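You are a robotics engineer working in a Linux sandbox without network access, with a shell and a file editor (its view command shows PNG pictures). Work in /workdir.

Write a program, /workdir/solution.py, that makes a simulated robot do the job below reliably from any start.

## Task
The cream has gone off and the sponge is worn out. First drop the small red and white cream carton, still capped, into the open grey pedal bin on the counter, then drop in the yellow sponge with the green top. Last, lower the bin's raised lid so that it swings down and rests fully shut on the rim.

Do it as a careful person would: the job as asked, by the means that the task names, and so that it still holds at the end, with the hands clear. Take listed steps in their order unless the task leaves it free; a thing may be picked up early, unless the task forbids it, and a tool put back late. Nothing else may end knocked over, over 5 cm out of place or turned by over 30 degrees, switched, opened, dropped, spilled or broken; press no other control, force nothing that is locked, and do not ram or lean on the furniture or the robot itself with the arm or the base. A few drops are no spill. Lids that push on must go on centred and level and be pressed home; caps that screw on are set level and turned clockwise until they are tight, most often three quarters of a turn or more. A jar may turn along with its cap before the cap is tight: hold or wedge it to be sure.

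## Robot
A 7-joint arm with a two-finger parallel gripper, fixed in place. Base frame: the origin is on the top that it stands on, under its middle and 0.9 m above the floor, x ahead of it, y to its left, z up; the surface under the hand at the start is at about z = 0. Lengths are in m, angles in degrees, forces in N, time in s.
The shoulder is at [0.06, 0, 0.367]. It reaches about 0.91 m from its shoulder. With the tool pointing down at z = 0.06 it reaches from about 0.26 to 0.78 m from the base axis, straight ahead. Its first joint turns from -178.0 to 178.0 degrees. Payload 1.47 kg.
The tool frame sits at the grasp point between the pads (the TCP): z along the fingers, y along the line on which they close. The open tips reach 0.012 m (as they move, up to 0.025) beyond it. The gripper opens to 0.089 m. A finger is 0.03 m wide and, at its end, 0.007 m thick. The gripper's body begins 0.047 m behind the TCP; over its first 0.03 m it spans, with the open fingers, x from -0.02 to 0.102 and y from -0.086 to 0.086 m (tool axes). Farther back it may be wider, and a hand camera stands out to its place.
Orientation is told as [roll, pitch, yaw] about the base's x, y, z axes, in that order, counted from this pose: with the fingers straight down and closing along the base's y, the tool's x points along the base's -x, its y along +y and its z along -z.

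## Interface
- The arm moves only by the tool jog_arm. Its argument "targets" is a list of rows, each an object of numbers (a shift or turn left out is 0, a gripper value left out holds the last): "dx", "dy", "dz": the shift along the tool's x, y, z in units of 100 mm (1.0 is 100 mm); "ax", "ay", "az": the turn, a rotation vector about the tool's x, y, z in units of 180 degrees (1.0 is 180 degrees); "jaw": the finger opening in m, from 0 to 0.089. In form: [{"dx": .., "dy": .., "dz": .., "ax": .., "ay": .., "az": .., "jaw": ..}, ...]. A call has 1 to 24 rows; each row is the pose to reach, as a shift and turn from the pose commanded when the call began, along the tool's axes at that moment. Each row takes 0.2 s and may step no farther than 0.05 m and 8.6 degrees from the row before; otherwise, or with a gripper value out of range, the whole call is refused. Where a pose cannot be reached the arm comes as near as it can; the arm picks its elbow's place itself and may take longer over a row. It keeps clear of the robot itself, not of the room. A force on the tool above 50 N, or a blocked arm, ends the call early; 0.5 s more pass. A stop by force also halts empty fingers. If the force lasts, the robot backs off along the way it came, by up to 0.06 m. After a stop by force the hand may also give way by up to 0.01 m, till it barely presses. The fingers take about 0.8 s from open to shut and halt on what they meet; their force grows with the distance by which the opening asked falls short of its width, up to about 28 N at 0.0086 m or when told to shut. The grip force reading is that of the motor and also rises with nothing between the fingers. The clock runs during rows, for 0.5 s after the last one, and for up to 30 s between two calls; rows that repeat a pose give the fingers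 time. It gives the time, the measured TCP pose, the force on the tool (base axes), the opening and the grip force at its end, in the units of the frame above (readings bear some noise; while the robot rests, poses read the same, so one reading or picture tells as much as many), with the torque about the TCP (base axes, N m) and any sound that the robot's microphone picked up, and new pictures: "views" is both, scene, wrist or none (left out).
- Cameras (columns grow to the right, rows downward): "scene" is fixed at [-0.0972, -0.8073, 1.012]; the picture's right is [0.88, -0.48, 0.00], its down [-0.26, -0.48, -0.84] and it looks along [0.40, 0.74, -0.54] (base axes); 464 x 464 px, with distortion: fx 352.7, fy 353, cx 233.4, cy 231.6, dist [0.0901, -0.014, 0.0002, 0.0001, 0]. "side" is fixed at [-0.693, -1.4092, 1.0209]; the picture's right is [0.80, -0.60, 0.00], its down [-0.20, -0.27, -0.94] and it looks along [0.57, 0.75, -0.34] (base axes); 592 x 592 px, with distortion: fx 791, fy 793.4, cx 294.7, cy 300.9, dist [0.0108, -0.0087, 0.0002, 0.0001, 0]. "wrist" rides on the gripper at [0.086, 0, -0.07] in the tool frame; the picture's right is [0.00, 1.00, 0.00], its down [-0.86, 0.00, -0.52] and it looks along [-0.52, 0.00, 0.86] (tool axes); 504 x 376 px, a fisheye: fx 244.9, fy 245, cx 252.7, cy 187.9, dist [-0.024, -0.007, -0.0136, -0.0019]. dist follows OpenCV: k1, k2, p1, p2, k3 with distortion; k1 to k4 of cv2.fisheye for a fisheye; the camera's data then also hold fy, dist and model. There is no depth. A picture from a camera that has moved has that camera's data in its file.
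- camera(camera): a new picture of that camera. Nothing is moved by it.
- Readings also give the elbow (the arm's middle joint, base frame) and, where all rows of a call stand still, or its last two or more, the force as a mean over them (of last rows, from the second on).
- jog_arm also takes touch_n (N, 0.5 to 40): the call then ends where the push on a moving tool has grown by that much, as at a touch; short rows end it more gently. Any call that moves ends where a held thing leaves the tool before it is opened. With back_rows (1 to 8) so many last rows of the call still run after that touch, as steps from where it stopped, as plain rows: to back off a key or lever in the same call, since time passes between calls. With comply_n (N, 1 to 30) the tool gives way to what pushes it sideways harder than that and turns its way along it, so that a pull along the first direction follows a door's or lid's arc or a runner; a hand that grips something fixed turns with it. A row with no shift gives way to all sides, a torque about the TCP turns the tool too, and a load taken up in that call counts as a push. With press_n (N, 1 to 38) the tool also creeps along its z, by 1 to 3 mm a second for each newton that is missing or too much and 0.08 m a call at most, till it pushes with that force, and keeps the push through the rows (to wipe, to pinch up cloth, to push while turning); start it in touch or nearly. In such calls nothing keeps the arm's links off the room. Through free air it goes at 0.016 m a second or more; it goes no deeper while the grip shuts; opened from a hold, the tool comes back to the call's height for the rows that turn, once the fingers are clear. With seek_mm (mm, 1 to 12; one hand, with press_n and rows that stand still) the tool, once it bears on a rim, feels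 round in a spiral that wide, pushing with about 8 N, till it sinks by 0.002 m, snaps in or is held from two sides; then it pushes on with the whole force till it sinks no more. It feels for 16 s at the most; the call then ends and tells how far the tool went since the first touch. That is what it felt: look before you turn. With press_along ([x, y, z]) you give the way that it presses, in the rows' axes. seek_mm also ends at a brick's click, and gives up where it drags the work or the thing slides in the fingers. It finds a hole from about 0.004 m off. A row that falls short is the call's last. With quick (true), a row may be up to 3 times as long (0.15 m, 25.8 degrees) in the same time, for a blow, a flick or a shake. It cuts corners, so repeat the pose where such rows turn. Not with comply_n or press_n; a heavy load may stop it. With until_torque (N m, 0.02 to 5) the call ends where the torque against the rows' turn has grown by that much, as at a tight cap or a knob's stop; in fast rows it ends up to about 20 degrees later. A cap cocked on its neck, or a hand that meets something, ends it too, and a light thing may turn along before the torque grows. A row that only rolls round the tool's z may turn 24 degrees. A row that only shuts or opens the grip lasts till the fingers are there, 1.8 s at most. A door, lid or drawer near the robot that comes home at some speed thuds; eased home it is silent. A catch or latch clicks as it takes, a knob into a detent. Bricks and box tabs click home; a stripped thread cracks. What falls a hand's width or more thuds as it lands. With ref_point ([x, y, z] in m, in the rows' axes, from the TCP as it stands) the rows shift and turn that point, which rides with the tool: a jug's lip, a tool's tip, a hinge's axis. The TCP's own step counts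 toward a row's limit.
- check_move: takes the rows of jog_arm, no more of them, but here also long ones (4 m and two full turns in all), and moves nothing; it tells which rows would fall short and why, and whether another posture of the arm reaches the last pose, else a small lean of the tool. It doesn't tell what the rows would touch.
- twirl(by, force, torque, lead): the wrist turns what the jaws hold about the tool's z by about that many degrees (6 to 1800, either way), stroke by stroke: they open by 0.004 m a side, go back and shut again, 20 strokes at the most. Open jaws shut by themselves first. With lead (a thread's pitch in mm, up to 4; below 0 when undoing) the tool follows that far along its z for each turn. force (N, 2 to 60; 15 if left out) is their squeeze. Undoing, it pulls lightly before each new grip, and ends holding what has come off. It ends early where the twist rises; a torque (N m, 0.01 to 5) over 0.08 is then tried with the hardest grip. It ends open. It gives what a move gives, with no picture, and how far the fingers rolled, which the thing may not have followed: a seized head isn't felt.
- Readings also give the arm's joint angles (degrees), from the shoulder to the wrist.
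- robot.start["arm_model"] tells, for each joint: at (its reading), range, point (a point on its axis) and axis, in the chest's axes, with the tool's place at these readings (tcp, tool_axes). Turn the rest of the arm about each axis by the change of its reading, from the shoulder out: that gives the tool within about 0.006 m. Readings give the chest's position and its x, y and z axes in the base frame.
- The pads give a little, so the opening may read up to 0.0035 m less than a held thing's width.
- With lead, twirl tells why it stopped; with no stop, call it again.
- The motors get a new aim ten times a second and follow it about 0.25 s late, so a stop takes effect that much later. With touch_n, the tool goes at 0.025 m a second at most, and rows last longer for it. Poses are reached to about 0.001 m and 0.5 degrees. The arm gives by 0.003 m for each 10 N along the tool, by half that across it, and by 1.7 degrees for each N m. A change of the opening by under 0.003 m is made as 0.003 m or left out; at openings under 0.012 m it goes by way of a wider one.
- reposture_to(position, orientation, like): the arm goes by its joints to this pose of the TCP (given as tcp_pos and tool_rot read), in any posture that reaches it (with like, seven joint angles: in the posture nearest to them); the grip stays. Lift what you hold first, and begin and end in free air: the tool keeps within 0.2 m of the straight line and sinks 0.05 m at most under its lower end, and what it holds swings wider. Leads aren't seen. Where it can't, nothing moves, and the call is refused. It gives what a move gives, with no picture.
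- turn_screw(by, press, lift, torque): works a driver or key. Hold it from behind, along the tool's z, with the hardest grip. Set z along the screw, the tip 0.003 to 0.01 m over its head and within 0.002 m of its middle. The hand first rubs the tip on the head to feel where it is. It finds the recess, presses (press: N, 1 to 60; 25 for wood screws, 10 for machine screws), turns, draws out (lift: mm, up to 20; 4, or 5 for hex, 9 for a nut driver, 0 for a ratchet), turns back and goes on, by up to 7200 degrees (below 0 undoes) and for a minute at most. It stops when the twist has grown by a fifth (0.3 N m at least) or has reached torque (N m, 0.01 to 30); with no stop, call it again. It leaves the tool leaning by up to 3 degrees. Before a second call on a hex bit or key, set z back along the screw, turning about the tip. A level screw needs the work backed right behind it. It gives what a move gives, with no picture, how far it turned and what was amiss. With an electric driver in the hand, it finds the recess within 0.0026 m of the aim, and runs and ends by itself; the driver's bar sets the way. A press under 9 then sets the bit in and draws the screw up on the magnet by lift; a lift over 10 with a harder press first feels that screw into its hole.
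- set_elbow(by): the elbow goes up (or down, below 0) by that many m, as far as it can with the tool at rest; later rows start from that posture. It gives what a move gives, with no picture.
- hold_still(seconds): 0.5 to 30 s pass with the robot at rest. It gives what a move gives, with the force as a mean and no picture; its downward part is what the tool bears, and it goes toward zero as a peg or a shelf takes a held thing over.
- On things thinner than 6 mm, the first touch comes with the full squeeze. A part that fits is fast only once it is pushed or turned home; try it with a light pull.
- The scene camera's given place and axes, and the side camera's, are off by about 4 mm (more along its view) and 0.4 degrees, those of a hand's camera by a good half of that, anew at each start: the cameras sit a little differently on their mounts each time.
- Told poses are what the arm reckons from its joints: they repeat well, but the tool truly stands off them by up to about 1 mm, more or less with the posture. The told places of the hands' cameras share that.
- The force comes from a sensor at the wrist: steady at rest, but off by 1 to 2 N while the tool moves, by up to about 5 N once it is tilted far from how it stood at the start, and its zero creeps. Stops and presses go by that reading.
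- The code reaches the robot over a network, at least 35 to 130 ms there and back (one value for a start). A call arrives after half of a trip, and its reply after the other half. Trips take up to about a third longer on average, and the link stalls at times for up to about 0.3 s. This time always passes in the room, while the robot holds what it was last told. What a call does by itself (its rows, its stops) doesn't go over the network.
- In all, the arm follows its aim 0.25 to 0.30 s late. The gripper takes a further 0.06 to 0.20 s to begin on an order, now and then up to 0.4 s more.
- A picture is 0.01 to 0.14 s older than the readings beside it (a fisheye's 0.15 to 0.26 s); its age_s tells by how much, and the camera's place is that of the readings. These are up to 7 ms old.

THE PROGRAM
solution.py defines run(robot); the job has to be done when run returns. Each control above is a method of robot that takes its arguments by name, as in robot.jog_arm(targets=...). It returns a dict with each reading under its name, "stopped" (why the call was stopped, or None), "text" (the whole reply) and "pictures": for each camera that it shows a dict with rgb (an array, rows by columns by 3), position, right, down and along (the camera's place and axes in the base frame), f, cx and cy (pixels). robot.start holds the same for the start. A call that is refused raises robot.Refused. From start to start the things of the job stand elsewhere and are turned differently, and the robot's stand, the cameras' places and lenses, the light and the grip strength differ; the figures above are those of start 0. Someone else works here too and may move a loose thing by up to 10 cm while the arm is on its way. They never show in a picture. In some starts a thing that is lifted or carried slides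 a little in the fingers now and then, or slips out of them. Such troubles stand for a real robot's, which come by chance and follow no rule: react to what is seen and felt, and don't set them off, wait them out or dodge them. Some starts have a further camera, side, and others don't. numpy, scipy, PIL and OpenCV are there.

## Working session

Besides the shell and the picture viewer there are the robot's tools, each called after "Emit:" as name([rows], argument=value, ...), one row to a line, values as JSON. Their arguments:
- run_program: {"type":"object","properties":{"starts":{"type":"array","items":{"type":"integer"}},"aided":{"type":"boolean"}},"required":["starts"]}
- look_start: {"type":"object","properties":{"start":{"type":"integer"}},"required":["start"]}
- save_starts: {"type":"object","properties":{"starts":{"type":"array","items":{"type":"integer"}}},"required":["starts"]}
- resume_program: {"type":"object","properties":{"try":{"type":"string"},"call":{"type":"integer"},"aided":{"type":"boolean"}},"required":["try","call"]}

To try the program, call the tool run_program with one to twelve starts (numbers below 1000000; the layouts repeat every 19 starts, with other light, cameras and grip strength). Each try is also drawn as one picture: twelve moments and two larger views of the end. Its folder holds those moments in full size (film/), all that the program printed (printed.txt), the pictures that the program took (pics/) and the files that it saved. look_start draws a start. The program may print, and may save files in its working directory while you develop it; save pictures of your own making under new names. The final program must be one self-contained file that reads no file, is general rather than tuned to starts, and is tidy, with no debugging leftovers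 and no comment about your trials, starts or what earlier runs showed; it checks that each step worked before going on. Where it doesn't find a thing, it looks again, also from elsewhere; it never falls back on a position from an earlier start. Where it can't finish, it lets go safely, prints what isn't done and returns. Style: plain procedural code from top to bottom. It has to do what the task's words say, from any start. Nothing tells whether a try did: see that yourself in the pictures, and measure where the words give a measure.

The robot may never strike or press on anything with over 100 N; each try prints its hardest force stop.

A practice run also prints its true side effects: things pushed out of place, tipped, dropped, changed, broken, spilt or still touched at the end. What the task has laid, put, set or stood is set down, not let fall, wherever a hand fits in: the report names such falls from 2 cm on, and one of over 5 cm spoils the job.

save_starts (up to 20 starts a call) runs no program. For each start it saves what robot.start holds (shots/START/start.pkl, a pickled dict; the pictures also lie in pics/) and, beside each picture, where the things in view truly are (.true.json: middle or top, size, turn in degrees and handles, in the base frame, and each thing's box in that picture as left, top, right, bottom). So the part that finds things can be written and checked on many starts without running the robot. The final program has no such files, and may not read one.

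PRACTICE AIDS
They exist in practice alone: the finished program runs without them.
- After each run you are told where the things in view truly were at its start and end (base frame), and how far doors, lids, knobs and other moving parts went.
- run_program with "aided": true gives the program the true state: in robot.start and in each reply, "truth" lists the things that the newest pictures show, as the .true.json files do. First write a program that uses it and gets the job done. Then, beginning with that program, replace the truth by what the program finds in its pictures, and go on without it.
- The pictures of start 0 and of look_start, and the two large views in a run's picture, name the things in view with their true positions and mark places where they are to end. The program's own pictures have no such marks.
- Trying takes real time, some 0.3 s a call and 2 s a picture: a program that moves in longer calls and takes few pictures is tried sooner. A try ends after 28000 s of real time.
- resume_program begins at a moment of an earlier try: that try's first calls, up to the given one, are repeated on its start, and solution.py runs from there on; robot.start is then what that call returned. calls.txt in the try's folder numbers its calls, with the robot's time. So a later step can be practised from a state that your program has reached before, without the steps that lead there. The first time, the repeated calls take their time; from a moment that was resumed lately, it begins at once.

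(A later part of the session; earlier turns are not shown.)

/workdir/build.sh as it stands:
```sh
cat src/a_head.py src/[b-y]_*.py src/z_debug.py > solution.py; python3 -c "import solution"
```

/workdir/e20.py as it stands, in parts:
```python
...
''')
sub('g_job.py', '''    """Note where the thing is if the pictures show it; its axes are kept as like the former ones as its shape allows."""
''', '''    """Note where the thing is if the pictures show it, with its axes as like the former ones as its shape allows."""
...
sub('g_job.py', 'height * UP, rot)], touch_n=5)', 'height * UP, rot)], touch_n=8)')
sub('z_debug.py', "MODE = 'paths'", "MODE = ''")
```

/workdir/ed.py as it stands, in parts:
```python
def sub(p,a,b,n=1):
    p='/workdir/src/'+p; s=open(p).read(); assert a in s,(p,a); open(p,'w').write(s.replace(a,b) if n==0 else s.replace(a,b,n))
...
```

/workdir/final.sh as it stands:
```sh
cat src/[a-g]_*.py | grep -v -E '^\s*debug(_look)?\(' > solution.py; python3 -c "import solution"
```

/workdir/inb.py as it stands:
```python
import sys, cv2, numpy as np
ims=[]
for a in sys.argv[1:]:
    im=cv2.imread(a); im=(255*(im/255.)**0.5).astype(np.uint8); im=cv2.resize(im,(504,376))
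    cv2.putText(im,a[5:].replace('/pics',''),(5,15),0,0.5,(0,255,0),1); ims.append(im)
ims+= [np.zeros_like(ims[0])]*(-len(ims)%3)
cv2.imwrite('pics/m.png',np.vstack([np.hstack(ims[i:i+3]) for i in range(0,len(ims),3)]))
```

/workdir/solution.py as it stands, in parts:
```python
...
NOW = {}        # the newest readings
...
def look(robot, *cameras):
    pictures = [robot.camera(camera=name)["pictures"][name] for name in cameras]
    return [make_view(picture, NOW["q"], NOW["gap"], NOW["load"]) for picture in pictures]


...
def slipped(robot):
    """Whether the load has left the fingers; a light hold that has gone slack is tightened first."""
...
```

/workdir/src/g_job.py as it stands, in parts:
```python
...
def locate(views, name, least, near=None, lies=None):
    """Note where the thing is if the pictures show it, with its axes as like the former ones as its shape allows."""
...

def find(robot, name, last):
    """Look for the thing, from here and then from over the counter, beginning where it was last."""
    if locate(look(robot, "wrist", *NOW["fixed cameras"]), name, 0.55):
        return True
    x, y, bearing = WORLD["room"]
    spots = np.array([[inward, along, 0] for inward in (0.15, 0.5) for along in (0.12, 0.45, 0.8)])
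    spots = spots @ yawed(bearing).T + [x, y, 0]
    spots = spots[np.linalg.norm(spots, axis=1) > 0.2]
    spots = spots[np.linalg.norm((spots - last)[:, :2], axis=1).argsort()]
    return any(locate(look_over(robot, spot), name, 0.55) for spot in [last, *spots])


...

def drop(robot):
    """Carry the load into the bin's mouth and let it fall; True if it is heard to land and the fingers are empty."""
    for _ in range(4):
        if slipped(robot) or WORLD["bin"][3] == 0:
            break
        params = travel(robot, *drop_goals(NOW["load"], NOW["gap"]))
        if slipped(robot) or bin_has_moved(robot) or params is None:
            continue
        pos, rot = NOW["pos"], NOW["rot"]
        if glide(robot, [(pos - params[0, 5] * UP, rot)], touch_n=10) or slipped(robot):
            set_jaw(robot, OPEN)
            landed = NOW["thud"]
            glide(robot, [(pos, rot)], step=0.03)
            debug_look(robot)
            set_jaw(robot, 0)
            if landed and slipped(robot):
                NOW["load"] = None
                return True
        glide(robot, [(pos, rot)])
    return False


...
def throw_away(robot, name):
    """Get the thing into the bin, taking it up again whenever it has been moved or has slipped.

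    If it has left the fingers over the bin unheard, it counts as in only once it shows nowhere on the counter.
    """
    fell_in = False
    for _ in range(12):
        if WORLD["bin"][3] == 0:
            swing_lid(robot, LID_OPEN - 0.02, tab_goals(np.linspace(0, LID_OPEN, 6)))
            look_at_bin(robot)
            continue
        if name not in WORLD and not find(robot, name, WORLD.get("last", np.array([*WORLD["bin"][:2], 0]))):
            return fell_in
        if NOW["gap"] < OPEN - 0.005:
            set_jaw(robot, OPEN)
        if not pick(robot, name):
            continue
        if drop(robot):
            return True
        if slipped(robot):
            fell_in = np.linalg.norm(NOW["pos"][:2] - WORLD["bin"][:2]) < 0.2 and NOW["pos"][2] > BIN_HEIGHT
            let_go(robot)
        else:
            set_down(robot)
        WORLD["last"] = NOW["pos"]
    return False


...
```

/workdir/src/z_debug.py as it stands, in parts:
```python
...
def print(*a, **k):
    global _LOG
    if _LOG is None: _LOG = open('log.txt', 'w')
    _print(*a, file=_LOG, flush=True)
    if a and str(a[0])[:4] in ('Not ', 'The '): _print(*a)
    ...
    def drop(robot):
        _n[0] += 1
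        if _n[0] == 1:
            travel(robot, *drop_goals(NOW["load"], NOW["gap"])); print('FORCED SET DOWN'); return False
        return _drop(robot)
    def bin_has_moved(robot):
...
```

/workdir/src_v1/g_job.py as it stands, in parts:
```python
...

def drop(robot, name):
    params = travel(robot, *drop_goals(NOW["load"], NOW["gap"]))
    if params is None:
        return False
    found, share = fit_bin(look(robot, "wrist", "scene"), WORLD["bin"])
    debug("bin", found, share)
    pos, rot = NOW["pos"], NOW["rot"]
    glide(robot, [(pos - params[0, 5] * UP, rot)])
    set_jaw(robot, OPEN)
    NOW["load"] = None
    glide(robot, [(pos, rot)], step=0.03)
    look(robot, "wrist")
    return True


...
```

View /workdir/pics/m.png

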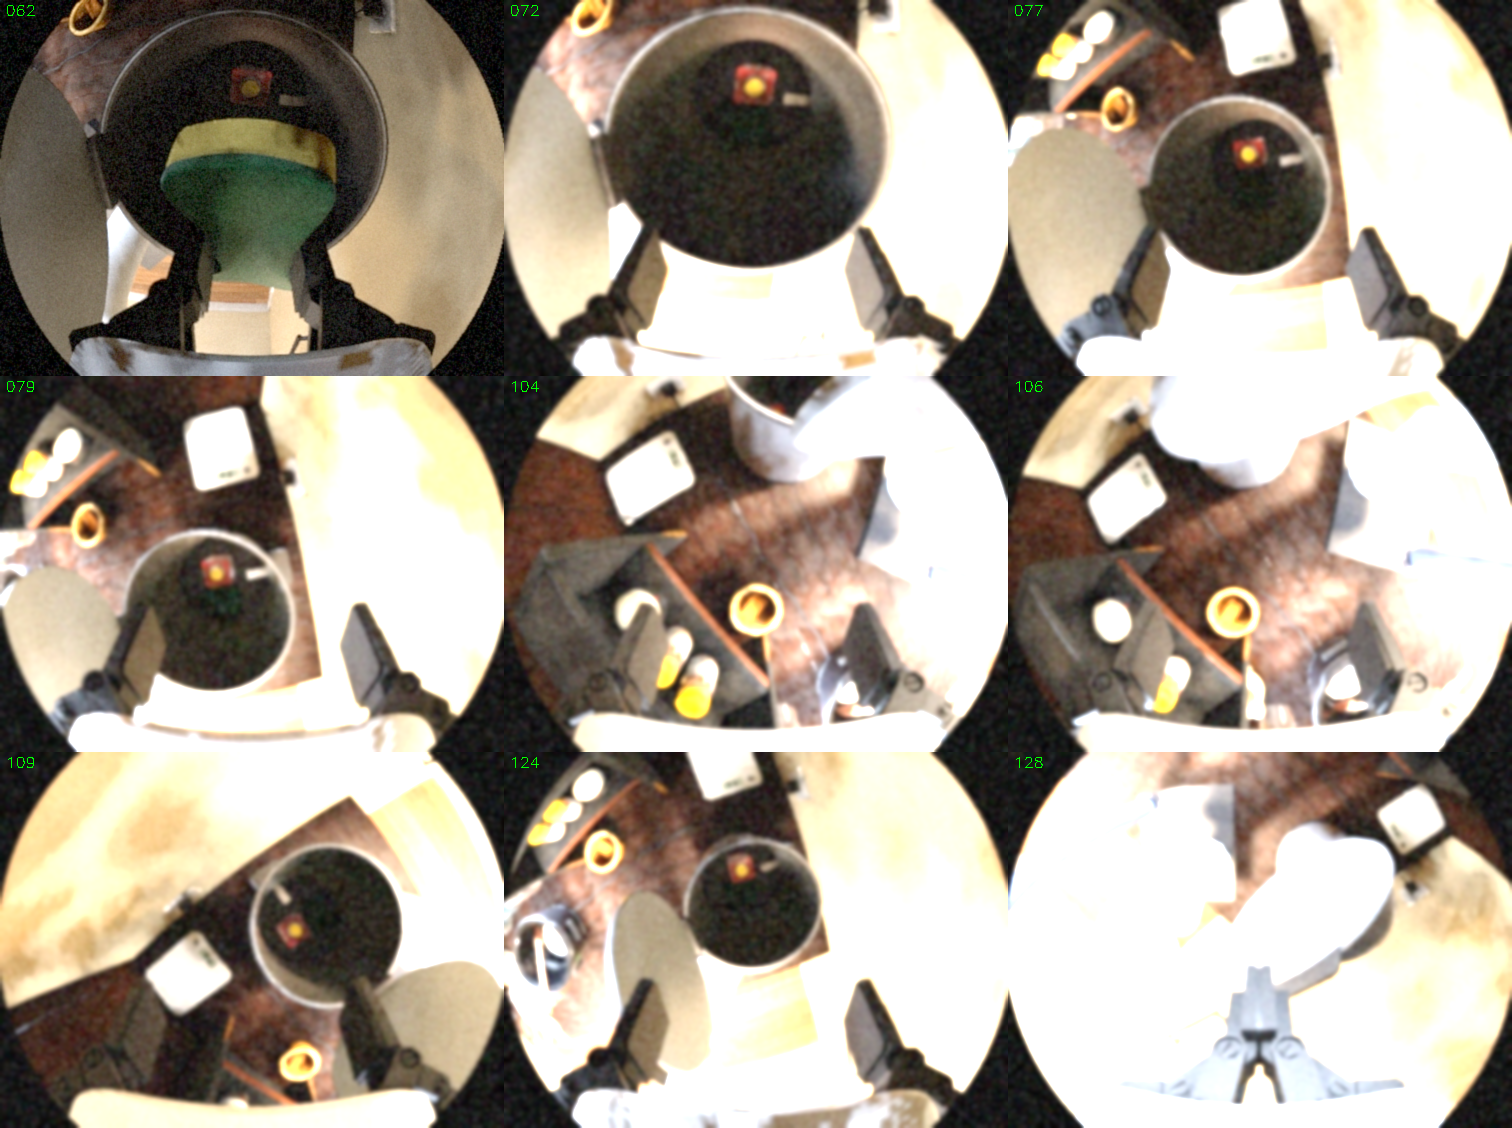

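```bash
cd /workdir; export OMP_NUM_THREADS=1; cat > e21.py <<'EOF'
from ed import *
sub('g_job.py', '''def drop(robot):
    """Carry the load into the bin's mouth and let it fall; True if it is heard to land and the fingers are empty."""
''', '''def drop(robot, name):
    """Carry the thing into the bin's mouth and let it fall.

    True if the fingers come back empty, and it was heard to land or at least doesn't show on the counter.
    """
''')
sub('g_job.py', '''            if landed and slipped(robot):
''', '''            if slipped(robot) and (landed or not shows(robot, name)):
''')
sub('g_job.py', '''        if drop(robot):
''', '''        if drop(robot, name):
''')
sub('g_job.py', '''def find(robot, name, last):
    """Look for the thing, from here and then from over the counter, beginning where it was last."""
    if locate(look(robot, "wrist", *NOW["fixed cameras"]), name, 0.55):
        return True
''', '''def shows(robot, name):
    """Whether new pictures from all cameras show the thing on the counter."""
    return locate(look(robot, "wrist", *NOW["fixed cameras"]), name, 0.55)


def find(robot, name, last):
    """Look for the thing, from here and then from over the counter, beginning where it was last."""
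    if shows(robot, name):
        return True
''')
sub('g_job.py', '''    If it has left the fingers over the bin unheard, it counts as in only once it shows nowhere on the counter.
''', '''    If it has slipped over the bin, it counts as in only once a search of the counter doesn't find it.
''')
sub('z_debug.py', '''    def drop(robot):''', '''    def drop(robot, name):''')
sub('z_debug.py', '''        return _drop(robot)''', '''        return _drop(robot, name)''')
EOF
python3 e21.py; sh final.sh; awk 'length>120' solution.py; sed -n '/^def shows/,$p' solution.py
cat > picks.py <<'EOF'
import sys, glob, re
for d in sorted(glob.glob(f'runs/{sys.argv[1]}_*')):
    s=''.join(l.split()[3][0] for l in open(d+'/calls.txt') if len(l.split())>3)
    print(d[9:], len(s), s)
EOF
python3 picks.py 018; python3 picks.py 019
```

```text
def shows(robot, name):
    """Whether new pictures from all cameras show the thing on the counter."""
    return locate(look(robot, "wrist", *NOW["fixed cameras"]), name, 0.55)


def find(robot, name, last):
    """Look for the thing, from here and then from over the counter, beginning where it was last."""
    if shows(robot, name):
        return True
    x, y, bearing = WORLD["room"]
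    spots = np.array([[inward, along, 0] for inward in (0.15, 0.5) for along in (0.12, 0.45, 0.8)])
    spots = spots @ yawed(bearing).T + [x, y, 0]
    spots = spots[np.linalg.norm(spots, axis=1) > 0.2]
    spots = spots[np.linalg.norm((spots - last)[:, :2], axis=1).argsort()]
    return any(locate(look_over(robot, spot), name, 0.55) for spot in [last, *spots])


# ---------------------------------------------------------------- the job

def pick(robot, name):
    """One try at taking the thing up; True if it is lifted. A thing that isn't where it was is forgotten."""
    params, place = travel(robot, *grasp_goals(name)), WORLD[name][0]
    if not locate(look_over(robot, place) if params is None else look(robot, "wrist"), name, 0.35, place):
        WORLD["last"] = WORLD.pop(name)[0]
        return False
    if params is None:
        return False
    pos, rot = (part[0] for part in grasp_pose(name, params))
    above, close = pos - hover(name) * rot[:, 2], pos - 0.07 * rot[:, 2]
    poses = [(close, rot), (pos, rot), (pos + LIFT * UP, rot)]
    spare = along_line(NOW["q"], poses, OPEN, None, [name, "counter"])[0]
    shift, twist = np.linalg.norm(above - NOW["pos"]), Rotation.from_matrix(rot @ NOW["rot"].T).magnitude()
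    if shift > 0.04 or twist > 0.4 or (spare[0] < 0 and (shift > 0.006 or twist > 0.1)):
        return False
    if glide(robot, poses[:1]) and glide(robot, poses[1:2], touch_n=8):
        middle, axes = WORLD[name]
        set_jaw(robot, SPONGE_SQUEEZE * SIZE[name][np.abs(rot[:, 1] @ axes).argmax()] if name == "sponge" else 0)
        if NOW["gap"] > NOW["jaw"] + EMPTY / 2:
            del WORLD[name]
            NOW["load"] = load_balls(name, (middle - pos) @ rot, rot.T @ axes)
            glide(robot, poses[2:], step=0.015)
            WORLD["taken from"] = NOW["q"], pos[2]
            return True
        let_go(robot)
    glide(robot, [(above, rot)])
    return False


def drop(robot, name):
    """Carry the thing into the bin's mouth and let it fall.

    True if the fingers come back empty, and it was heard to land or at least doesn't show on the counter.
    """
    for _ in range(4):
        if slipped(robot) or WORLD["bin"][3] == 0:
            break
        params = travel(robot, *drop_goals(NOW["load"], NOW["gap"]))
        if slipped(robot) or bin_has_moved(robot) or params is None:
            continue
        pos, rot = NOW["pos"], NOW["rot"]
        if glide(robot, [(pos - params[0, 5] * UP, rot)], touch_n=10) or slipped(robot):
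            set_jaw(robot, OPEN)
            landed = NOW["thud"]
            glide(robot, [(pos, rot)], step=0.03)
            set_jaw(robot, 0)
            if slipped(robot) and (landed or not shows(robot, name)):
                NOW["load"] = None
                return True
        glide(robot, [(pos, rot)])
    return False


def set_down(robot):
    """Put the load back where it was taken from, or on what lies below if there is no way back."""
    posture, height = WORLD["taken from"]
    travel(robot, posture[None], np.zeros(1), np.zeros(1))
    pos, rot = NOW["pos"], NOW["rot"]
    if not slipped(robot):
        glide(robot, [(pos * [1, 1, 0] + height * UP, rot)], touch_n=8)
    let_go(robot)
    glide(robot, [(NOW["pos"] - 0.06 * rot[:, 2], rot)])


def throw_away(robot, name):
    """Get the thing into the bin, taking it up again whenever it has been moved or has slipped.

    If it has slipped over the bin, it counts as in only once a search of the counter doesn't find it.
    """
    fell_in = False
    for _ in range(12):
        if WORLD["bin"][3] == 0:
            swing_lid(robot, LID_OPEN - 0.02, tab_goals(np.linspace(0, LID_OPEN, 6)))
            look_at_bin(robot)
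            continue
        if name not in WORLD and not find(robot, name, WORLD.get("last", np.array([*WORLD["bin"][:2], 0]))):
            return fell_in
        if NOW["gap"] < OPEN - 0.005:
            set_jaw(robot, OPEN)
        if not pick(robot, name):
            continue
        if drop(robot, name):
            return True
        if slipped(robot):
            fell_in = np.linalg.norm(NOW["pos"][:2] - WORLD["bin"][:2]) < 0.2 and NOW["pos"][2] > BIN_HEIGHT
            let_go(robot)
        else:
            set_down(robot)
        WORLD["last"] = NOW["pos"]
    return False


def swing_lid(robot, end, goals):
    """One try at taking the lid by its tab and leading it to that angle."""
    set_jaw(robot, OPEN)
    params = travel(robot, *goals)
    if params is None:
        return
    views = look(robot, "wrist")
    rough = climb(lambda p: bin_match(views + WORLD["bin views"], p, 1.5)[0], WORLD["bin"], [.006, .006, .04, 0])[0]
    pose = climb(lambda p: bin_match(views, p, 1.5, 40)[0] - ((p - rough)[:, :2] ** 2).sum(1) / 0.01 ** 2,
                 rough, [.003, .003, 0, 0])[0]
    if bin_share(views, pose) < 0.25:
        return
    WORLD["bin"] = pose
    poses = [(pos[0], rot[0]) for pos, rot in tab_poses(params, np.linspace(pose[3], end, 13))]
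    pos, rot = poses[0]
    if np.linalg.norm(pos - 0.06 * rot[:, 2] - NOW["pos"]) > 0.025:
        return
    if glide(robot, [(pos - 0.04 * rot[:, 2], rot)]) and glide(robot, poses[:1], touch_n=3):
        set_jaw(robot, 0.05)
        if NOW["gap"] > 0.064 and not glide(robot, poses[1:], step=0.012) and NOW["gap"] < 0.064 and end > pose[3]:
            # The tab has slid out of the pinch and lies on the fingers, which can still lift it.
            reached = np.argmin([np.linalg.norm(place - NOW["pos"]) for place, _ in poses[:-1]])
            glide(robot, poses[reached + 1:], touch_n=6)
        set_jaw(robot, OPEN)
    glide(robot, [(NOW["pos"] - 0.06 * NOW["rot"][:, 2], NOW["rot"])])
    WORLD.update({"bin": np.array([*pose[:3], end]), "lid": "swung", "lid touched": True})


def push_lid(robot, goals):
    """One try at swinging the lid past its balance with the fingertips; the hand then goes back the way it came."""
    set_jaw(robot, 0)
    params = travel(robot, *goals)
    if bin_has_moved(robot) or params is None:
        return
    start = NOW["pos"], NOW["rot"]
    poses = [(pos[0], rot[0]) for pos, rot in push_poses(params, np.radians(np.arange(0, 43, 7)))]
    if glide(robot, poses[:1], touch_n=3) and glide(robot, poses[1:], step=0.01):
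        glide(robot, poses[::-2], step=0.03)
    glide(robot, [start], step=0.03)
    WORLD.update({"lid": "swung", "lid touched": True})


def shut_lid(robot):
    """Nudge the lid over, or lead it down by its tab where there is no room behind it, till it is seen to be shut."""
    handicap = 1.0
    for attempt in range(6):
        seen = look_at_bin(robot, look(robot, "scene"))
        if seen and WORLD["bin"][3] == 0:
            return True
        if seen and attempt < 5:
            pushes, pinches = push_goals(), tab_goals(np.linspace(WORLD["bin"][3], 0, 6))
            if pushes[1].min(initial=99) < pinches[1].min(initial=99) + handicap:
                push_lid(robot, pushes)
                handicap -= 2
            else:
                swing_lid(robot, 0.05, pinches)
                handicap += 2
    return False


def run(robot):
    load_arm(robot.start)
    note(robot.start)
    WORLD.clear()
    NOW.update(load=None, jaw=OPEN)
    NOW["fixed cameras"] = [camera for camera in robot.start["pictures"] if camera != "wrist"]
    ARM["eye"] = (np.array(robot.start["pictures"]["wrist"]["position"]) - NOW["pos"]) @ NOW["rot"]
    left = ["drop the carton into the bin", "drop the sponge into the bin", "shut the lid"]
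    if survey(robot) and throw_away(robot, "carton"):
        left.pop(0)
        if throw_away(robot, "sponge"):
            left.pop(0)
            if shut_lid(robot):
                left.pop(0)
    print("Not done: " + ", ".join(left) if left else "The carton and the sponge are in the bin and its lid is shut.")
start300 51 rcrcjjjjrrrccjjjjjrrcjjjjrrrrrccjjjjcrcjrrccjjjjcrc
start301 49 rcrcjjjjrrrccjjjjjrrcjjjjrrccjjjjcrcjrcjjjjjjjcrc
start302 55 rcrrrcjjjjrrrrccjjjjjrrcjjjjrrrccjjjjcrcjrrrccjjjjcrrrc
start303 51 rcrrcjjjjrrrccjjjjjrrcjjjjrrrccjjjjcrcjrrccjjjjcrrc
start304 53 rcrrrcjjjjrrrrrccjjjjjrrcjjjjrrrccjjjjcrcjrrccjjjjcrc
start305 70 rcrrcjjjjrrrccjjjjjrrrcjjjjrrrrccjjjjjjccrcrcrcrrcrcrccrcjrrccjjjjcrrc
start306 54 rcrrrrrrcjjjjrrrccjjjjjrrcjjjjrrccjjjjcrcjrrccjjjjcrrc
start307 51 rcrrcjjjjrrrccjjjjjrrrcjjjjrrrrccjjjjcrcjrccjjjjcrc
start308 70 rcrcjjjjrrrccjjjjjrrrcjjjjrrrrrccjjjjjjcccrcrcrcrcrrcrccrrcjrccjjjjcrc
start309 51 rcrcjjjjrrrccjjjjjrrrcjjjjrrrrccjjjjcrcjrrccjjjjcrc
start310 54 rcrrcjjjjrrrccjjjjjrrrrcjjjjrrrrccjjjjcrrcjrrccjjjjcrc
start311 51 rcrcjjjjrrrccjjjjjrrcjjjjrrrccjjjjcrcjrrccjjjjcrrrc
start123456 70 rcrcjjjjrrccjjjjjrrrrcjjjjrrrccjjjjjjcccrcrcrcrcrcrrccrcjrrccjjjjcrrrc
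start1339 70 rrrrrcjrrcjjjjjjjjrcrrrcjjjjrrrrccjjjjjrrcjjjjrrrrccjjjjcrcjrccjjjjcrc
start2332 52 rcrrcjjjjrrrccjjjjjrrrcjjjjrrrrccjjjjcrcjrrccjjjjcrc
start312 67 rcrrcjjjjrrrccjjjjjrrcjjjjrrrccjjjjjjcccrcrcrcrcrcrrccrcjrccjjjjcrc
start313 110 cjrrcjjjjjjjrcrrrrcjjjjrrrrccjjjjjrrrcjjjjrrrccjjjjjjcccrcrcrcrcrrrcrcrrrrccccrrcrcrrcrrcrrcrrccrrcjrccjjjjcrc
start314 48 rcrcjjjjrrccjjjjjrrcjjjjrrrccjjjjcrcjrrccjjjjcrc
start315 51 rcrcjjjjrrccjjjjjrrrcjjjjrrrrccjjjjcrcjrrrccjjjjcrc
start316 55 rrcrrcjjjjrrrccjjjjjrrrcjjjjrrrrrccjjjjcrcjrrccjjjjcrrc
start317 53 rcrrcjjjjrrrccjjjjjrrrrcjjjjrrrrccjjjjcrcjrccjjjjcrrc
start318 51 rcrrcjjjjrrrccjjjjjrrrcjjjjrrrccjjjjcrcjrrccjjjjcrc
start4567 50 rcrcjjjjrrccjjjjjrrcjjjjrrrccjjjjcrcjrrrccjjjjcrrc
start77777 49 rcrcjjjjrrccjjjjjrrcjjjjrrrccjjjjcrcjrrrccjjjjcrc
```

Emit:
run_program(starts=[100,101,102,103,104,105,106,107,108,109,110,111])

```text
start 100: the program ran to its end; ended at 124 s after 50 calls; force stops 0; side effects: none; picture: runs/020_start100/film.png
truly, at the start (base frame, m): heavy cream carton middle [0.032, 0.339, 0.067], turned -2.0 degrees; pedal bin middle [0.335, 0.668, 0.173], turned -134.0 degrees; sponge middle [0.303, 0.167, 0.016]; pedal bin lid middle [0.442, 0.565, 0.474], turned to 94.0 degrees (shut 0.0, open 94.0)
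truly, at the end (base frame, m): heavy cream carton middle [0.352, 0.634, 0.091], turned -42.0 degrees; pedal bin middle [0.335, 0.667, 0.173], turned -134.0 degrees; sponge middle [0.309, 0.735, 0.04]; pedal bin lid middle [0.334, 0.668, 0.363], turned to -0.0 degrees (shut 0.0, open 94.0)
truly, parts that move: pedal bin lid turns from 0 (shut) to 94 (open) degrees: 94 at the start, -0 to 94 on the way, -0 at the end; slow cooker dial turns from 0 (shut) to 180 (open) degrees: 0 at the start, 0 to 0 on the way, 0 at the end; pedal turns from 0 (shut) to 6 (open) degrees: -0 at the start, -0 to -0 on the way, -0 at the end; kitchen scale tare button slides from 0 (shut) to 2 (open) mm: -0 at the start, -0 to -0 on the way, -0 at the end
The carton and the sponge are in the bin and its lid is shut.

start 101: the program ran to its end; ended at 142 s after 60 calls; force stops 0; side effects: none; picture: runs/020_start101/film.png
truly, at the start (base frame, m): heavy cream carton middle [0.247, -0.213, 0.067], turned -148.0 degrees; pedal bin middle [0.25, -0.5, 0.173], turned 90.0 degrees; sponge middle [0.067, -0.586, 0.016]; pedal bin lid middle [0.102, -0.5, 0.474], turned to 94.0 degrees (shut 0.0, open 94.0); lid middle [0.6, -0.196, 0.357], turned -82.0 degrees; cinnamon jar middle [0.6, -0.196, 0.312], turned -82.0 degrees
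truly, at the end (base frame, m): pedal bin middle [0.25, -0.5, 0.173], turned 90.0 degrees; pedal bin lid middle [0.251, -0.5, 0.363], turned to -0.0 degrees (shut 0.0, open 94.0)
truly, parts that move: pedal bin lid turns from 0 (shut) to 94 (open) degrees: 94 at the start, -0 to 94 on the way, -0 at the end; dial turns from 0 (shut) to 355 (open) degrees: 0 at the start, 0 to 0 on the way, 0 at the end; pedal turns from 0 (shut) to 6 (open) degrees: -0 at the start, -0 to -0 on the way, -0 at the end; slow cooker dial turns from 0 (shut) to 180 (open) degrees: 0 at the start, 0 to 0 on the way, 0 at the end; kitchen scale tare button slides from 0 (shut) to 2 (open) mm: -0 at the start, -0 to -0 on the way, -0 at the end
The carton and the sponge are in the bin and its lid is shut.

start 102: the program ran to its end; ended at 132 s after 50 calls; force stops 0; side effects: none; picture: runs/020_start102/film.png
truly, at the start (base frame, m): heavy cream carton middle [0.067, 0.255, 0.067], turned -122.0 degrees; pedal bin middle [0.26, 0.559, 0.173], turned 44.0 degrees; sponge middle [0.308, 0.184, 0.016]; pedal bin lid middle [0.157, 0.665, 0.474], turned to 94.0 degrees (shut 0.0, open 94.0)
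truly, at the end (base frame, m): heavy cream carton middle [0.255, 0.501, 0.089], turned 84.0 degrees; pedal bin middle [0.26, 0.559, 0.173], turned 44.0 degrees; sponge middle [0.275, 0.628, 0.072]; pedal bin lid middle [0.261, 0.558, 0.363], turned to -0.0 degrees (shut 0.0, open 94.0)
truly, parts that move: pedal bin lid turns from 0 (shut) to 94 (open) degrees: 94 at the start, -0 to 94 on the way, -0 at the end; pedal turns from 0 (shut) to 6 (open) degrees: -0 at the start, -0 to -0 on the way, -0 at the end; dish cupboard drawer slides from 0 (shut) to 465 (open) mm: -0 at the start, -0 to -0 on the way, -0 at the end; slow cooker dial turns from 0 (shut) to 180 (open) degrees: 0 at the start, 0 to 0 on the way, 0 at the end; dial turns from 0 (shut) to 355 (open) degrees: 0 at the start, 0 to 0 on the way, 0 at the end
The carton and the sponge are in the bin and its lid is shut.

start 103: the program ran to its end; ended at 125 s after 48 calls; force stops 0; side effects: none; picture: runs/020_start103/film.png
truly, at the start (base frame, m): heavy cream carton middle [0.431, 0.062, 0.067], turned 83.0 degrees; pedal bin middle [0.542, -0.191, 0.173], turned -50.0 degrees; sponge middle [0.317, -0.252, 0.016]; pedal bin lid middle [0.655, -0.096, 0.474], turned to 94.0 degrees (shut 0.0, open 94.0); lid middle [0.563, 0.285, 0.357], turned -37.0 degrees; lid middle [0.613, 0.252, 0.357], turned -37.0 degrees; cinnamon jar middle [0.563, 0.285, 0.312], turned -37.0 degrees
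truly, at the end (base frame, m): heavy cream carton middle [0.559, -0.246, 0.088], turned -72.0 degrees; pedal bin middle [0.542, -0.191, 0.173], turned -50.0 degrees; sponge middle [0.577, -0.133, 0.057]; pedal bin lid middle [0.541, -0.192, 0.363], turned to -0.0 degrees (shut 0.0, open 94.0); lid middle [0.613, 0.252, 0.357], turned -37.0 degrees; lid middle [0.563, 0.285, 0.357], turned -37.0 degrees
truly, parts that move: pedal bin lid turns from 0 (shut) to 94 (open) degrees: 94 at the start, -0 to 94 on the way, -0 at the end; dial turns from 0 (shut) to 355 (open) degrees: 0 at the start, 0 to 0 on the way, 0 at the end; pedal turns from 0 (shut) to 6 (open) degrees: -0 at the start, -0 to -0 on the way, -0 at the end; kitchen scale tare button slides from 0 (shut) to 2 (open) mm: -0 at the start, -0 to -0 on the way, -0 at the end
The carton and the sponge are in the bin and its lid is shut.

start 104: the program ran to its end; ended at 220 s after 85 calls; force stops 0; side effects: none; picture: runs/020_start104/film.png
truly, at the start (base frame, m): heavy cream carton middle [0.223, 0.252, 0.067], turned -158.0 degrees; pedal bin middle [0.382, -0.013, 0.173], turned 43.0 degrees; sponge middle [0.216, -0.128, 0.016]; pedal bin lid middle [0.382, -0.013, 0.363], turned to -0.0 degrees (shut 0.0, open 94.0)
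truly, at the end (base frame, m): pedal bin middle [0.378, -0.014, 0.173], turned 41.0 degrees; sponge middle [0.405, -0.05, 0.072]; pedal bin lid middle [0.379, -0.015, 0.363], turned to -0.0 degrees (shut 0.0, open 94.0)
truly, parts that move: pedal bin lid turns from 0 (shut) to 94 (open) degrees: -0 at the start, -0 to 94 on the way, -0 at the end; pedal turns from 0 (shut) to 6 (open) degrees: -0 at the start, -0 to -0 on the way, -0 at the end; kitchen scale tare button slides from 0 (shut) to 2 (open) mm: -0 at the start, -0 to -0 on the way, -0 at the end; dial turns from 0 (shut) to 355 (open) degrees: 0 at the start, 0 to 0 on the way, 0 at the end
The carton and the sponge are in the bin and its lid is shut.

start 105: the program ran to its end; ended at 125 s after 50 calls; force stops 0; side effects: none; picture: runs/020_start105/film.png
truly, at the start (base frame, m): heavy cream carton middle [0.351, -0.301, 0.067], turned -3.0 degrees; pedal bin middle [0.218, -0.61, 0.173], turned -100.0 degrees; sponge middle [0.002, -0.522, 0.016]; pedal bin lid middle [0.364, -0.635, 0.474], turned to 94.0 degrees (shut 0.0, open 94.0); lid middle [0.6, -0.246, 0.357], turned -82.0 degrees; cinnamon jar middle [0.6, -0.246, 0.312], turned -82.0 degrees; lid middle [0.612, -0.305, 0.357], turned -82.0 degrees
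truly, at the end (base frame, m): heavy cream carton middle [0.231, -0.627, 0.091], turned 110.0 degrees; pedal bin middle [0.218, -0.61, 0.173], turned -100.0 degrees; sponge middle [0.141, -0.65, 0.057]; pedal bin lid middle [0.217, -0.61, 0.363], turned to -0.0 degrees (shut 0.0, open 94.0); lid middle [0.612, -0.305, 0.357], turned -82.0 degrees; dial middle [0.626, -0.374, 0.31], turned to 0.0 degrees (shut 0.0, open 355.0); lid middle [0.6, -0.246, 0.357], turned -82.0 degrees; nutmeg jar middle [0.612, -0.305, 0.312], turned -82.0 degrees; kitchen timer middle [0.626, -0.374, 0.279], turned -80.0 degrees
truly, parts that move: pedal bin lid turns from 0 (shut) to 94 (open) degrees: 94 at the start, -0 to 94 on the way, -0 at the end; dial turns from 0 (shut) to 355 (open) degrees: 0 at the start, 0 to 0 on the way, 0 at the end; pedal turns from 0 (shut) to 6 (open) degrees: -0 at the start, -0 to -0 on the way, -0 at the end; dish cupboard drawer slides from 0 (shut) to 465 (open) mm: -0 at the start, -0 to -0 on the way, -0 at the end; kitchen scale tare button slides from 0 (shut) to 2 (open) mm: -0 at the start, -0 to -0 on the way, -0 at the end
The carton and the sponge are in the bin and its lid is shut.

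start 106: the program ran to its end; ended at 131 s after 51 calls; force stops 0; side effects: none; picture: runs/020_start106/film.png
truly, at the start (base frame, m): heavy cream carton middle [0.088, 0.506, 0.067], turned 137.0 degrees; pedal bin middle [0.398, 0.622, 0.173], turned -135.0 degrees; sponge middle [0.429, 0.374, 0.016]; pedal bin lid middle [0.502, 0.516, 0.474], turned to 94.0 degrees (shut 0.0, open 94.0)
truly, at the end (base frame, m): heavy cream carton middle [0.376, 0.609, 0.091], turned -31.0 degrees; pedal bin middle [0.398, 0.622, 0.173], turned -135.0 degrees; sponge middle [0.448, 0.597, 0.04]; pedal bin lid middle [0.397, 0.622, 0.363], turned to -0.0 degrees (shut 0.0, open 94.0)
truly, parts that move: pedal bin lid turns from 0 (shut) to 94 (open) degrees: 94 at the start, -0 to 94 on the way, -0 at the end; pedal turns from 0 (shut) to 6 (open) degrees: -0 at the start, -0 to -0 on the way, -0 at the end; dial turns from 0 (shut) to 355 (open) degrees: 0 at the start, 0 to 0 on the way, 0 at the end
The carton and the sponge are in the bin and its lid is shut.

start 107: the program ran to its end; ended at 195 s after 68 calls; force stops 0; side effects: none; picture: runs/020_start107/film.png
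truly, at the start (base frame, m): heavy cream carton middle [0.345, -0.323, 0.067], turned 90.0 degrees; pedal bin middle [0.224, -0.717, 0.173], turned 61.0 degrees; sponge middle [0.031, -0.406, 0.016]; pedal bin lid middle [0.095, -0.645, 0.474], turned to 94.0 degrees (shut 0.0, open 94.0)
truly, at the end (base frame, m): heavy cream carton middle [0.23, -0.777, 0.091], turned 97.0 degrees; pedal bin middle [0.224, -0.717, 0.173], turned 61.0 degrees; sponge middle [0.155, -0.692, 0.055]; pedal bin lid middle [0.225, -0.718, 0.363], turned to -0.0 degrees (shut 0.0, open 94.0); lid middle [0.612, -0.405, 0.357], turned -82.0 degrees; lid middle [0.6, -0.346, 0.357], turned -82.0 degrees
truly, parts that move: pedal bin lid turns from 0 (shut) to 94 (open) degrees: 94 at the start, -0 to 94 on the way, -0 at the end; dial turns from 0 (shut) to 355 (open) degrees: 0 at the start, 0 to 0 on the way, 0 at the end; pedal turns from 0 (shut) to 6 (open) degrees: -0 at the start, -0 to -0 on the way, -0 at the end; dish cupboard drawer slides from 0 (shut) to 465 (open) mm: -0 at the start, -0 to -0 on the way, -0 at the end
The carton and the sponge are in the bin and its lid is shut.

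start 108: the program ran to its end; ended at 132 s after 51 calls; force stops 0; side effects: none; picture: runs/020_start108/film.png
truly, at the start (base frame, m): heavy cream carton middle [0.165, -0.197, 0.067], turned -97.0 degrees; pedal bin middle [0.228, -0.529, 0.173], turned 91.0 degrees; sponge middle [0.009, -0.273, 0.016]; pedal bin lid middle [0.08, -0.533, 0.474], turned to 94.0 degrees (shut 0.0, open 94.0); cinnamon jar middle [0.6, -0.246, 0.312], turned -82.0 degrees
truly, at the end (base frame, m): heavy cream carton middle [0.218, -0.549, 0.091], turned -114.0 degrees; pedal bin middle [0.228, -0.529, 0.173], turned 91.0 degrees; sponge middle [0.248, -0.486, 0.072]; pedal bin lid middle [0.229, -0.529, 0.363], turned to -0.0 degrees (shut 0.0, open 94.0); lid middle [0.612, -0.305, 0.357], turned -82.0 degrees; lid middle [0.6, -0.246, 0.357], turned -82.0 degrees; dial middle [0.626, -0.374, 0.31], turned to 0.0 degrees (shut 0.0, open 355.0); nutmeg jar middle [0.612, -0.305, 0.312], turned -82.0 degrees
truly, parts that move: pedal bin lid turns from 0 (shut) to 94 (open) degrees: 94 at the start, -0 to 94 on the way, -0 at the end; dial turns from 0 (shut) to 355 (open) degrees: 0 at the start, 0 to 0 on the way, 0 at the end; pedal turns from 0 (shut) to 6 (open) degrees: -0 at the start, -0 to -0 on the way, -0 at the end; dish cupboard drawer slides from 0 (shut) to 465 (open) mm: -0 at the start, -0 to -0 on the way, -0 at the end; slow cooker dial turns from 0 (shut) to 180 (open) degrees: 0 at the start, 0 to 0 on the way, 0 at the end
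The carton and the sponge are in the bin and its lid is shut.

start 109: the program ran to its end; ended at 127 s after 51 calls; force stops 0; side effects: none; picture: runs/020_start109/film.png
truly, at the start (base frame, m): heavy cream carton middle [0.327, -0.317, 0.067], turned 161.0 degrees; pedal bin middle [0.226, -0.536, 0.173], turned 170.0 degrees; sponge middle [0.098, -0.275, 0.016]; pedal bin lid middle [0.2, -0.682, 0.474], turned to 94.0 degrees (shut 0.0, open 94.0); lid middle [0.6, -0.196, 0.357], turned -82.0 degrees; cinnamon jar middle [0.6, -0.196, 0.312], turned -82.0 degrees; lid middle [0.612, -0.255, 0.357], turned -82.0 degrees
truly, at the end (base frame, m): heavy cream carton middle [0.274, -0.508, 0.092], turned 100.0 degrees; pedal bin middle [0.226, -0.536, 0.173], turned 170.0 degrees; sponge middle [0.16, -0.54, 0.06]; pedal bin lid middle [0.226, -0.535, 0.363], turned to -0.0 degrees (shut 0.0, open 94.0)
truly, parts that move: pedal bin lid turns from 0 (shut) to 94 (open) degrees: 94 at the start, -0 to 94 on the way, -0 at the end; dial turns from 0 (shut) to 355 (open) degrees: 0 at the start, 0 to 0 on the way, 0 at the end; pedal turns from 0 (shut) to 6 (open) degrees: -0 at the start, -0 to -0 on the way, -0 at the end; dish cupboard drawer slides from 0 (shut) to 465 (open) mm: -0 at the start, -0 to -0 on the way, -0 at the end
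The carton and the sponge are in the bin and its lid is shut.

start 110: the program ran to its end; ended at 130 s after 52 calls; force stops 0; side effects: none; picture: runs/020_start110/film.png
truly, at the start (base frame, m): heavy cream carton middle [0.23, -0.27, 0.067], turned -139.0 degrees; pedal bin middle [0.201, -0.678, 0.173], turned 85.0 degrees; sponge middle [-0.006, -0.319, 0.016]; pedal bin lid middle [0.054, -0.666, 0.474], turned to 94.0 degrees (shut 0.0, open 94.0); lid middle [0.6, -0.296, 0.357], turned -82.0 degrees
truly, at the end (base frame, m): heavy cream carton middle [0.204, -0.695, 0.091], turned 84.0 degrees; pedal bin middle [0.201, -0.678, 0.173], turned 85.0 degrees; sponge middle [0.254, -0.639, 0.072]; pedal bin lid middle [0.202, -0.678, 0.363], turned to -0.0 degrees (shut 0.0, open 94.0)
truly, parts that move: pedal bin lid turns from 0 (shut) to 94 (open) degrees: 94 at the start, -0 to 94 on the way, -0 at the end; dial turns from 0 (shut) to 355 (open) degrees: 0 at the start, 0 to 0 on the way, 0 at the end; slow cooker dial turns from 0 (shut) to 180 (open) degrees: 0 at the start, 0 to 0 on the way, 0 at the end; dish cupboard drawer slides from 0 (shut) to 465 (open) mm: -0 at the start, -0 to -0 on the way, -0 at the end; pedal turns from 0 (shut) to 6 (open) degrees: -0 at the start, -0 to -0 on the way, -0 at the end
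The carton and the sponge are in the bin and its lid is shut.

start 111: the program ran to its end; ended at 188 s after 77 calls; force stops 0; side effects: none; picture: runs/020_start111/film.png
truly, at the start (base frame, m): heavy cream carton middle [0.173, -0.344, 0.067], turned -176.0 degrees; pedal bin middle [0.194, -0.641, 0.173], turned -175.0 degrees; sponge middle [-0.014, -0.534, 0.016]; pedal bin lid middle [0.207, -0.788, 0.474], turned to 94.0 degrees (shut 0.0, open 94.0); lid middle [0.6, -0.296, 0.357], turned -82.0 degrees
truly, at the end (base frame, m): heavy cream carton middle [0.209, -0.656, 0.091], turned -70.0 degrees; pedal bin middle [0.199, -0.645, 0.173], turned -175.0 degrees; sponge middle [0.139, -0.646, 0.057]; pedal bin lid middle [0.199, -0.644, 0.363], turned to -0.0 degrees (shut 0.0, open 94.0); lid middle [0.6, -0.296, 0.357], turned -82.0 degrees; lid middle [0.612, -0.355, 0.357], turned -82.0 degrees; cinnamon jar middle [0.6, -0.296, 0.312], turned -82.0 degrees; nutmeg jar middle [0.612, -0.355, 0.312], turned -82.0 degrees; dial middle [0.626, -0.424, 0.31], turned to 0.0 degrees (shut 0.0, open 355.0); kitchen timer middle [0.626, -0.424, 0.279], turned -80.0 degrees; black spice shelf middle [0.611, -0.337, 0.23], turned -78.0 degrees
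truly, parts that move: pedal bin lid turns from 0 (shut) to 94 (open) degrees: 94 at the start, -0 to 94 on the way, -0 at the end; pedal turns from 0 (shut) to 6 (open) degrees: -0 at the start, -0 to -0 on the way, -0 at the end; dish cupboard drawer slides from 0 (shut) to 465 (open) mm: -0 at the start, -0 to -0 on the way, -0 at the end; slow cooker dial turns from 0 (shut) to 180 (open) degrees: 0 at the start, 0 to 0 on the way, 0 at the end; dial turns from 0 (shut) to 355 (open) degrees: 0 at the start, 0 to 0 on the way, 0 at the end
The carton and the sponge are in the bin and its lid is shut.
```

```bash
cd /workdir; cp solution.py sol_020.py; python3 picks.py 020; for s in 101 104 107 111; do ls runs/020_start$s/pics | grep wrist.png | cut -c1-3| tr '\n' ' '; echo; done
```

```text
start100 50 rcrcjjjjrrrccjjjjjrrrrcjjjjrrrccjjjjcrcjrccjjjjcrc
start101 60 rcrrcrcjjjjrrrccjjjjjrrrcrrcrrcjjjjrrrrccjjjjcrcjrrccjjjjcrc
start102 50 rcrcjjjjrrccjjjjjrrrcjjjjrrrccjjjjcrcjrrccjjjjcrrc
start103 48 rcrrcjjjjrrccjjjjjrrcjjjjrrrccjjjjcrcjrccjjjjcrc
start104 85 rrrrcjrrcjjjjjjjjrcrrrcjjjjrrrrccjjjjjrccccrcrrrcrrcrrcrcjjjjrrrrccjjjjcrcjrccjjjjcrc
start105 50 rcrrcjjjjrrrccjjjjjrrcjjjjrrccjjjjcrcjrrrccjjjjcrc
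start106 51 rcrrcjjjjrrccjjjjjrrrrcjjjjrrrccjjjjcrcjrrccjjjjcrc
start107 61 crrrrcjjjjrrccjjjjjrrrcrrcjjjjrccccccrrccjjjjcrcjrrccjjjjcrrc
start108 51 rcrcjjjjrrccjjjjjrrrrcjjjjrrrrrccjjjjcrcjrccjjjjcrc
start109 51 rcrrcjjjjrrrccjjjjjrrcjjjjrrrrccjjjjcrcjrrccjjjjcrc
start110 52 rcrcjjjjrrrccjjjjjrrrrcjjjjrrrrccjjjjcrcjrrccjjjjcrc
start111 70 rcrcjjjjrrrccjjjjjrrcjjjjrrccjjjjcrcjrcrrcjcrcjrrrccjjcrcjrcjjjjjjjcrc
000 003 007 010 020 033 037 041 053 062 067 076 
000 006 012 025 030 043 054 055 060 065 069 073 075 086 095 099 108 
000 001 009 018 031 035 047 049 052 061 070 075 085 
000 003 006 016 028 037 047 057 066 073 079 083 095 
```

View /workdir/runs/020_start111/film.png

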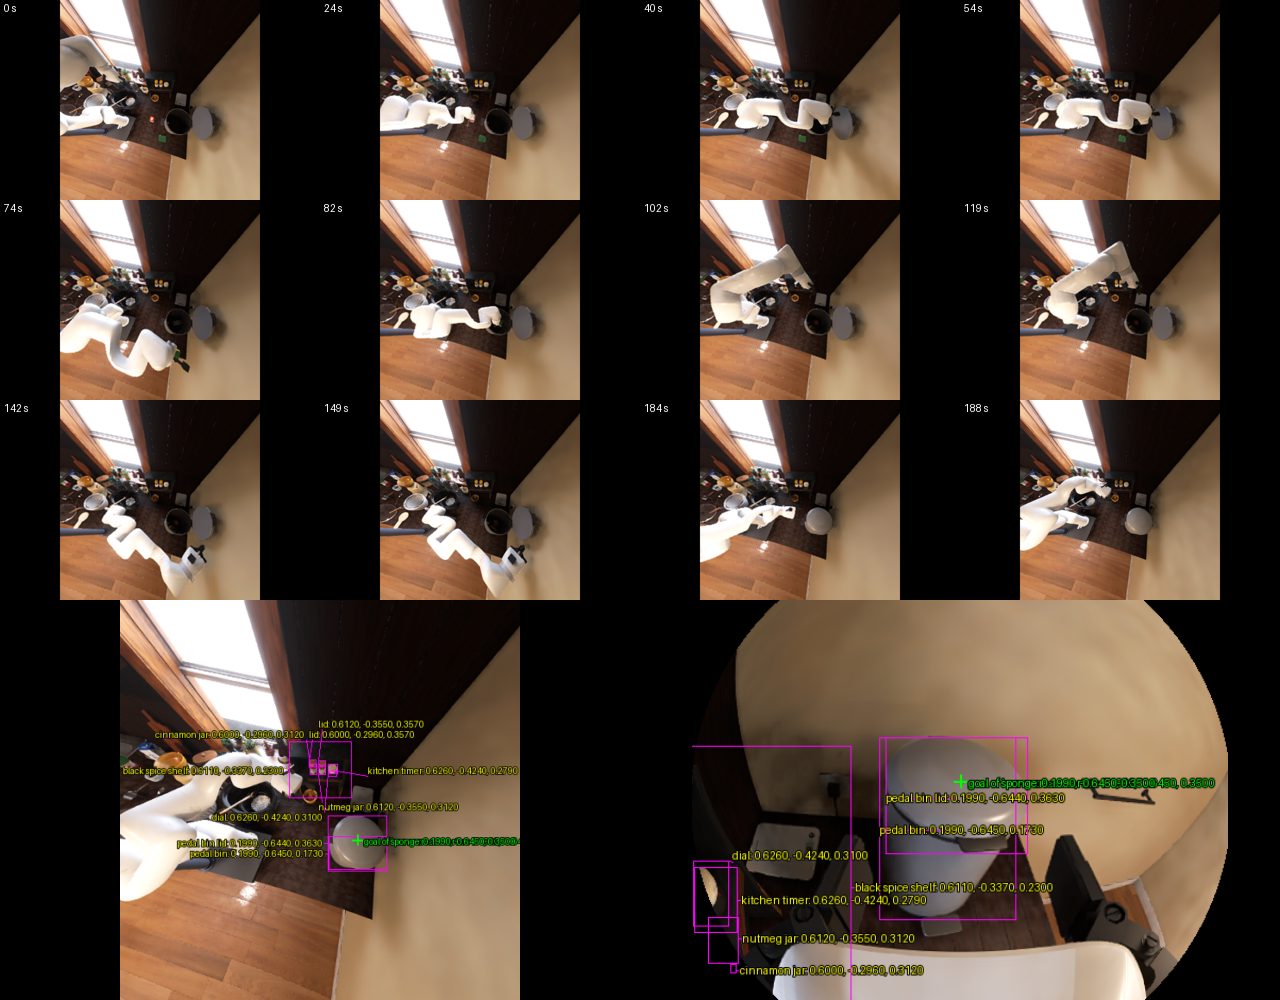

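```bash
cd /workdir; sh build.sh; grep -n "^MODE" solution.py; python3 inb.py runs/020_start101/pics/{007,010,033,037,041,053,062}_wrist.png runs/020_start104/pics/{054,086}_wrist.png
```

```text
1429:MODE = ''
```

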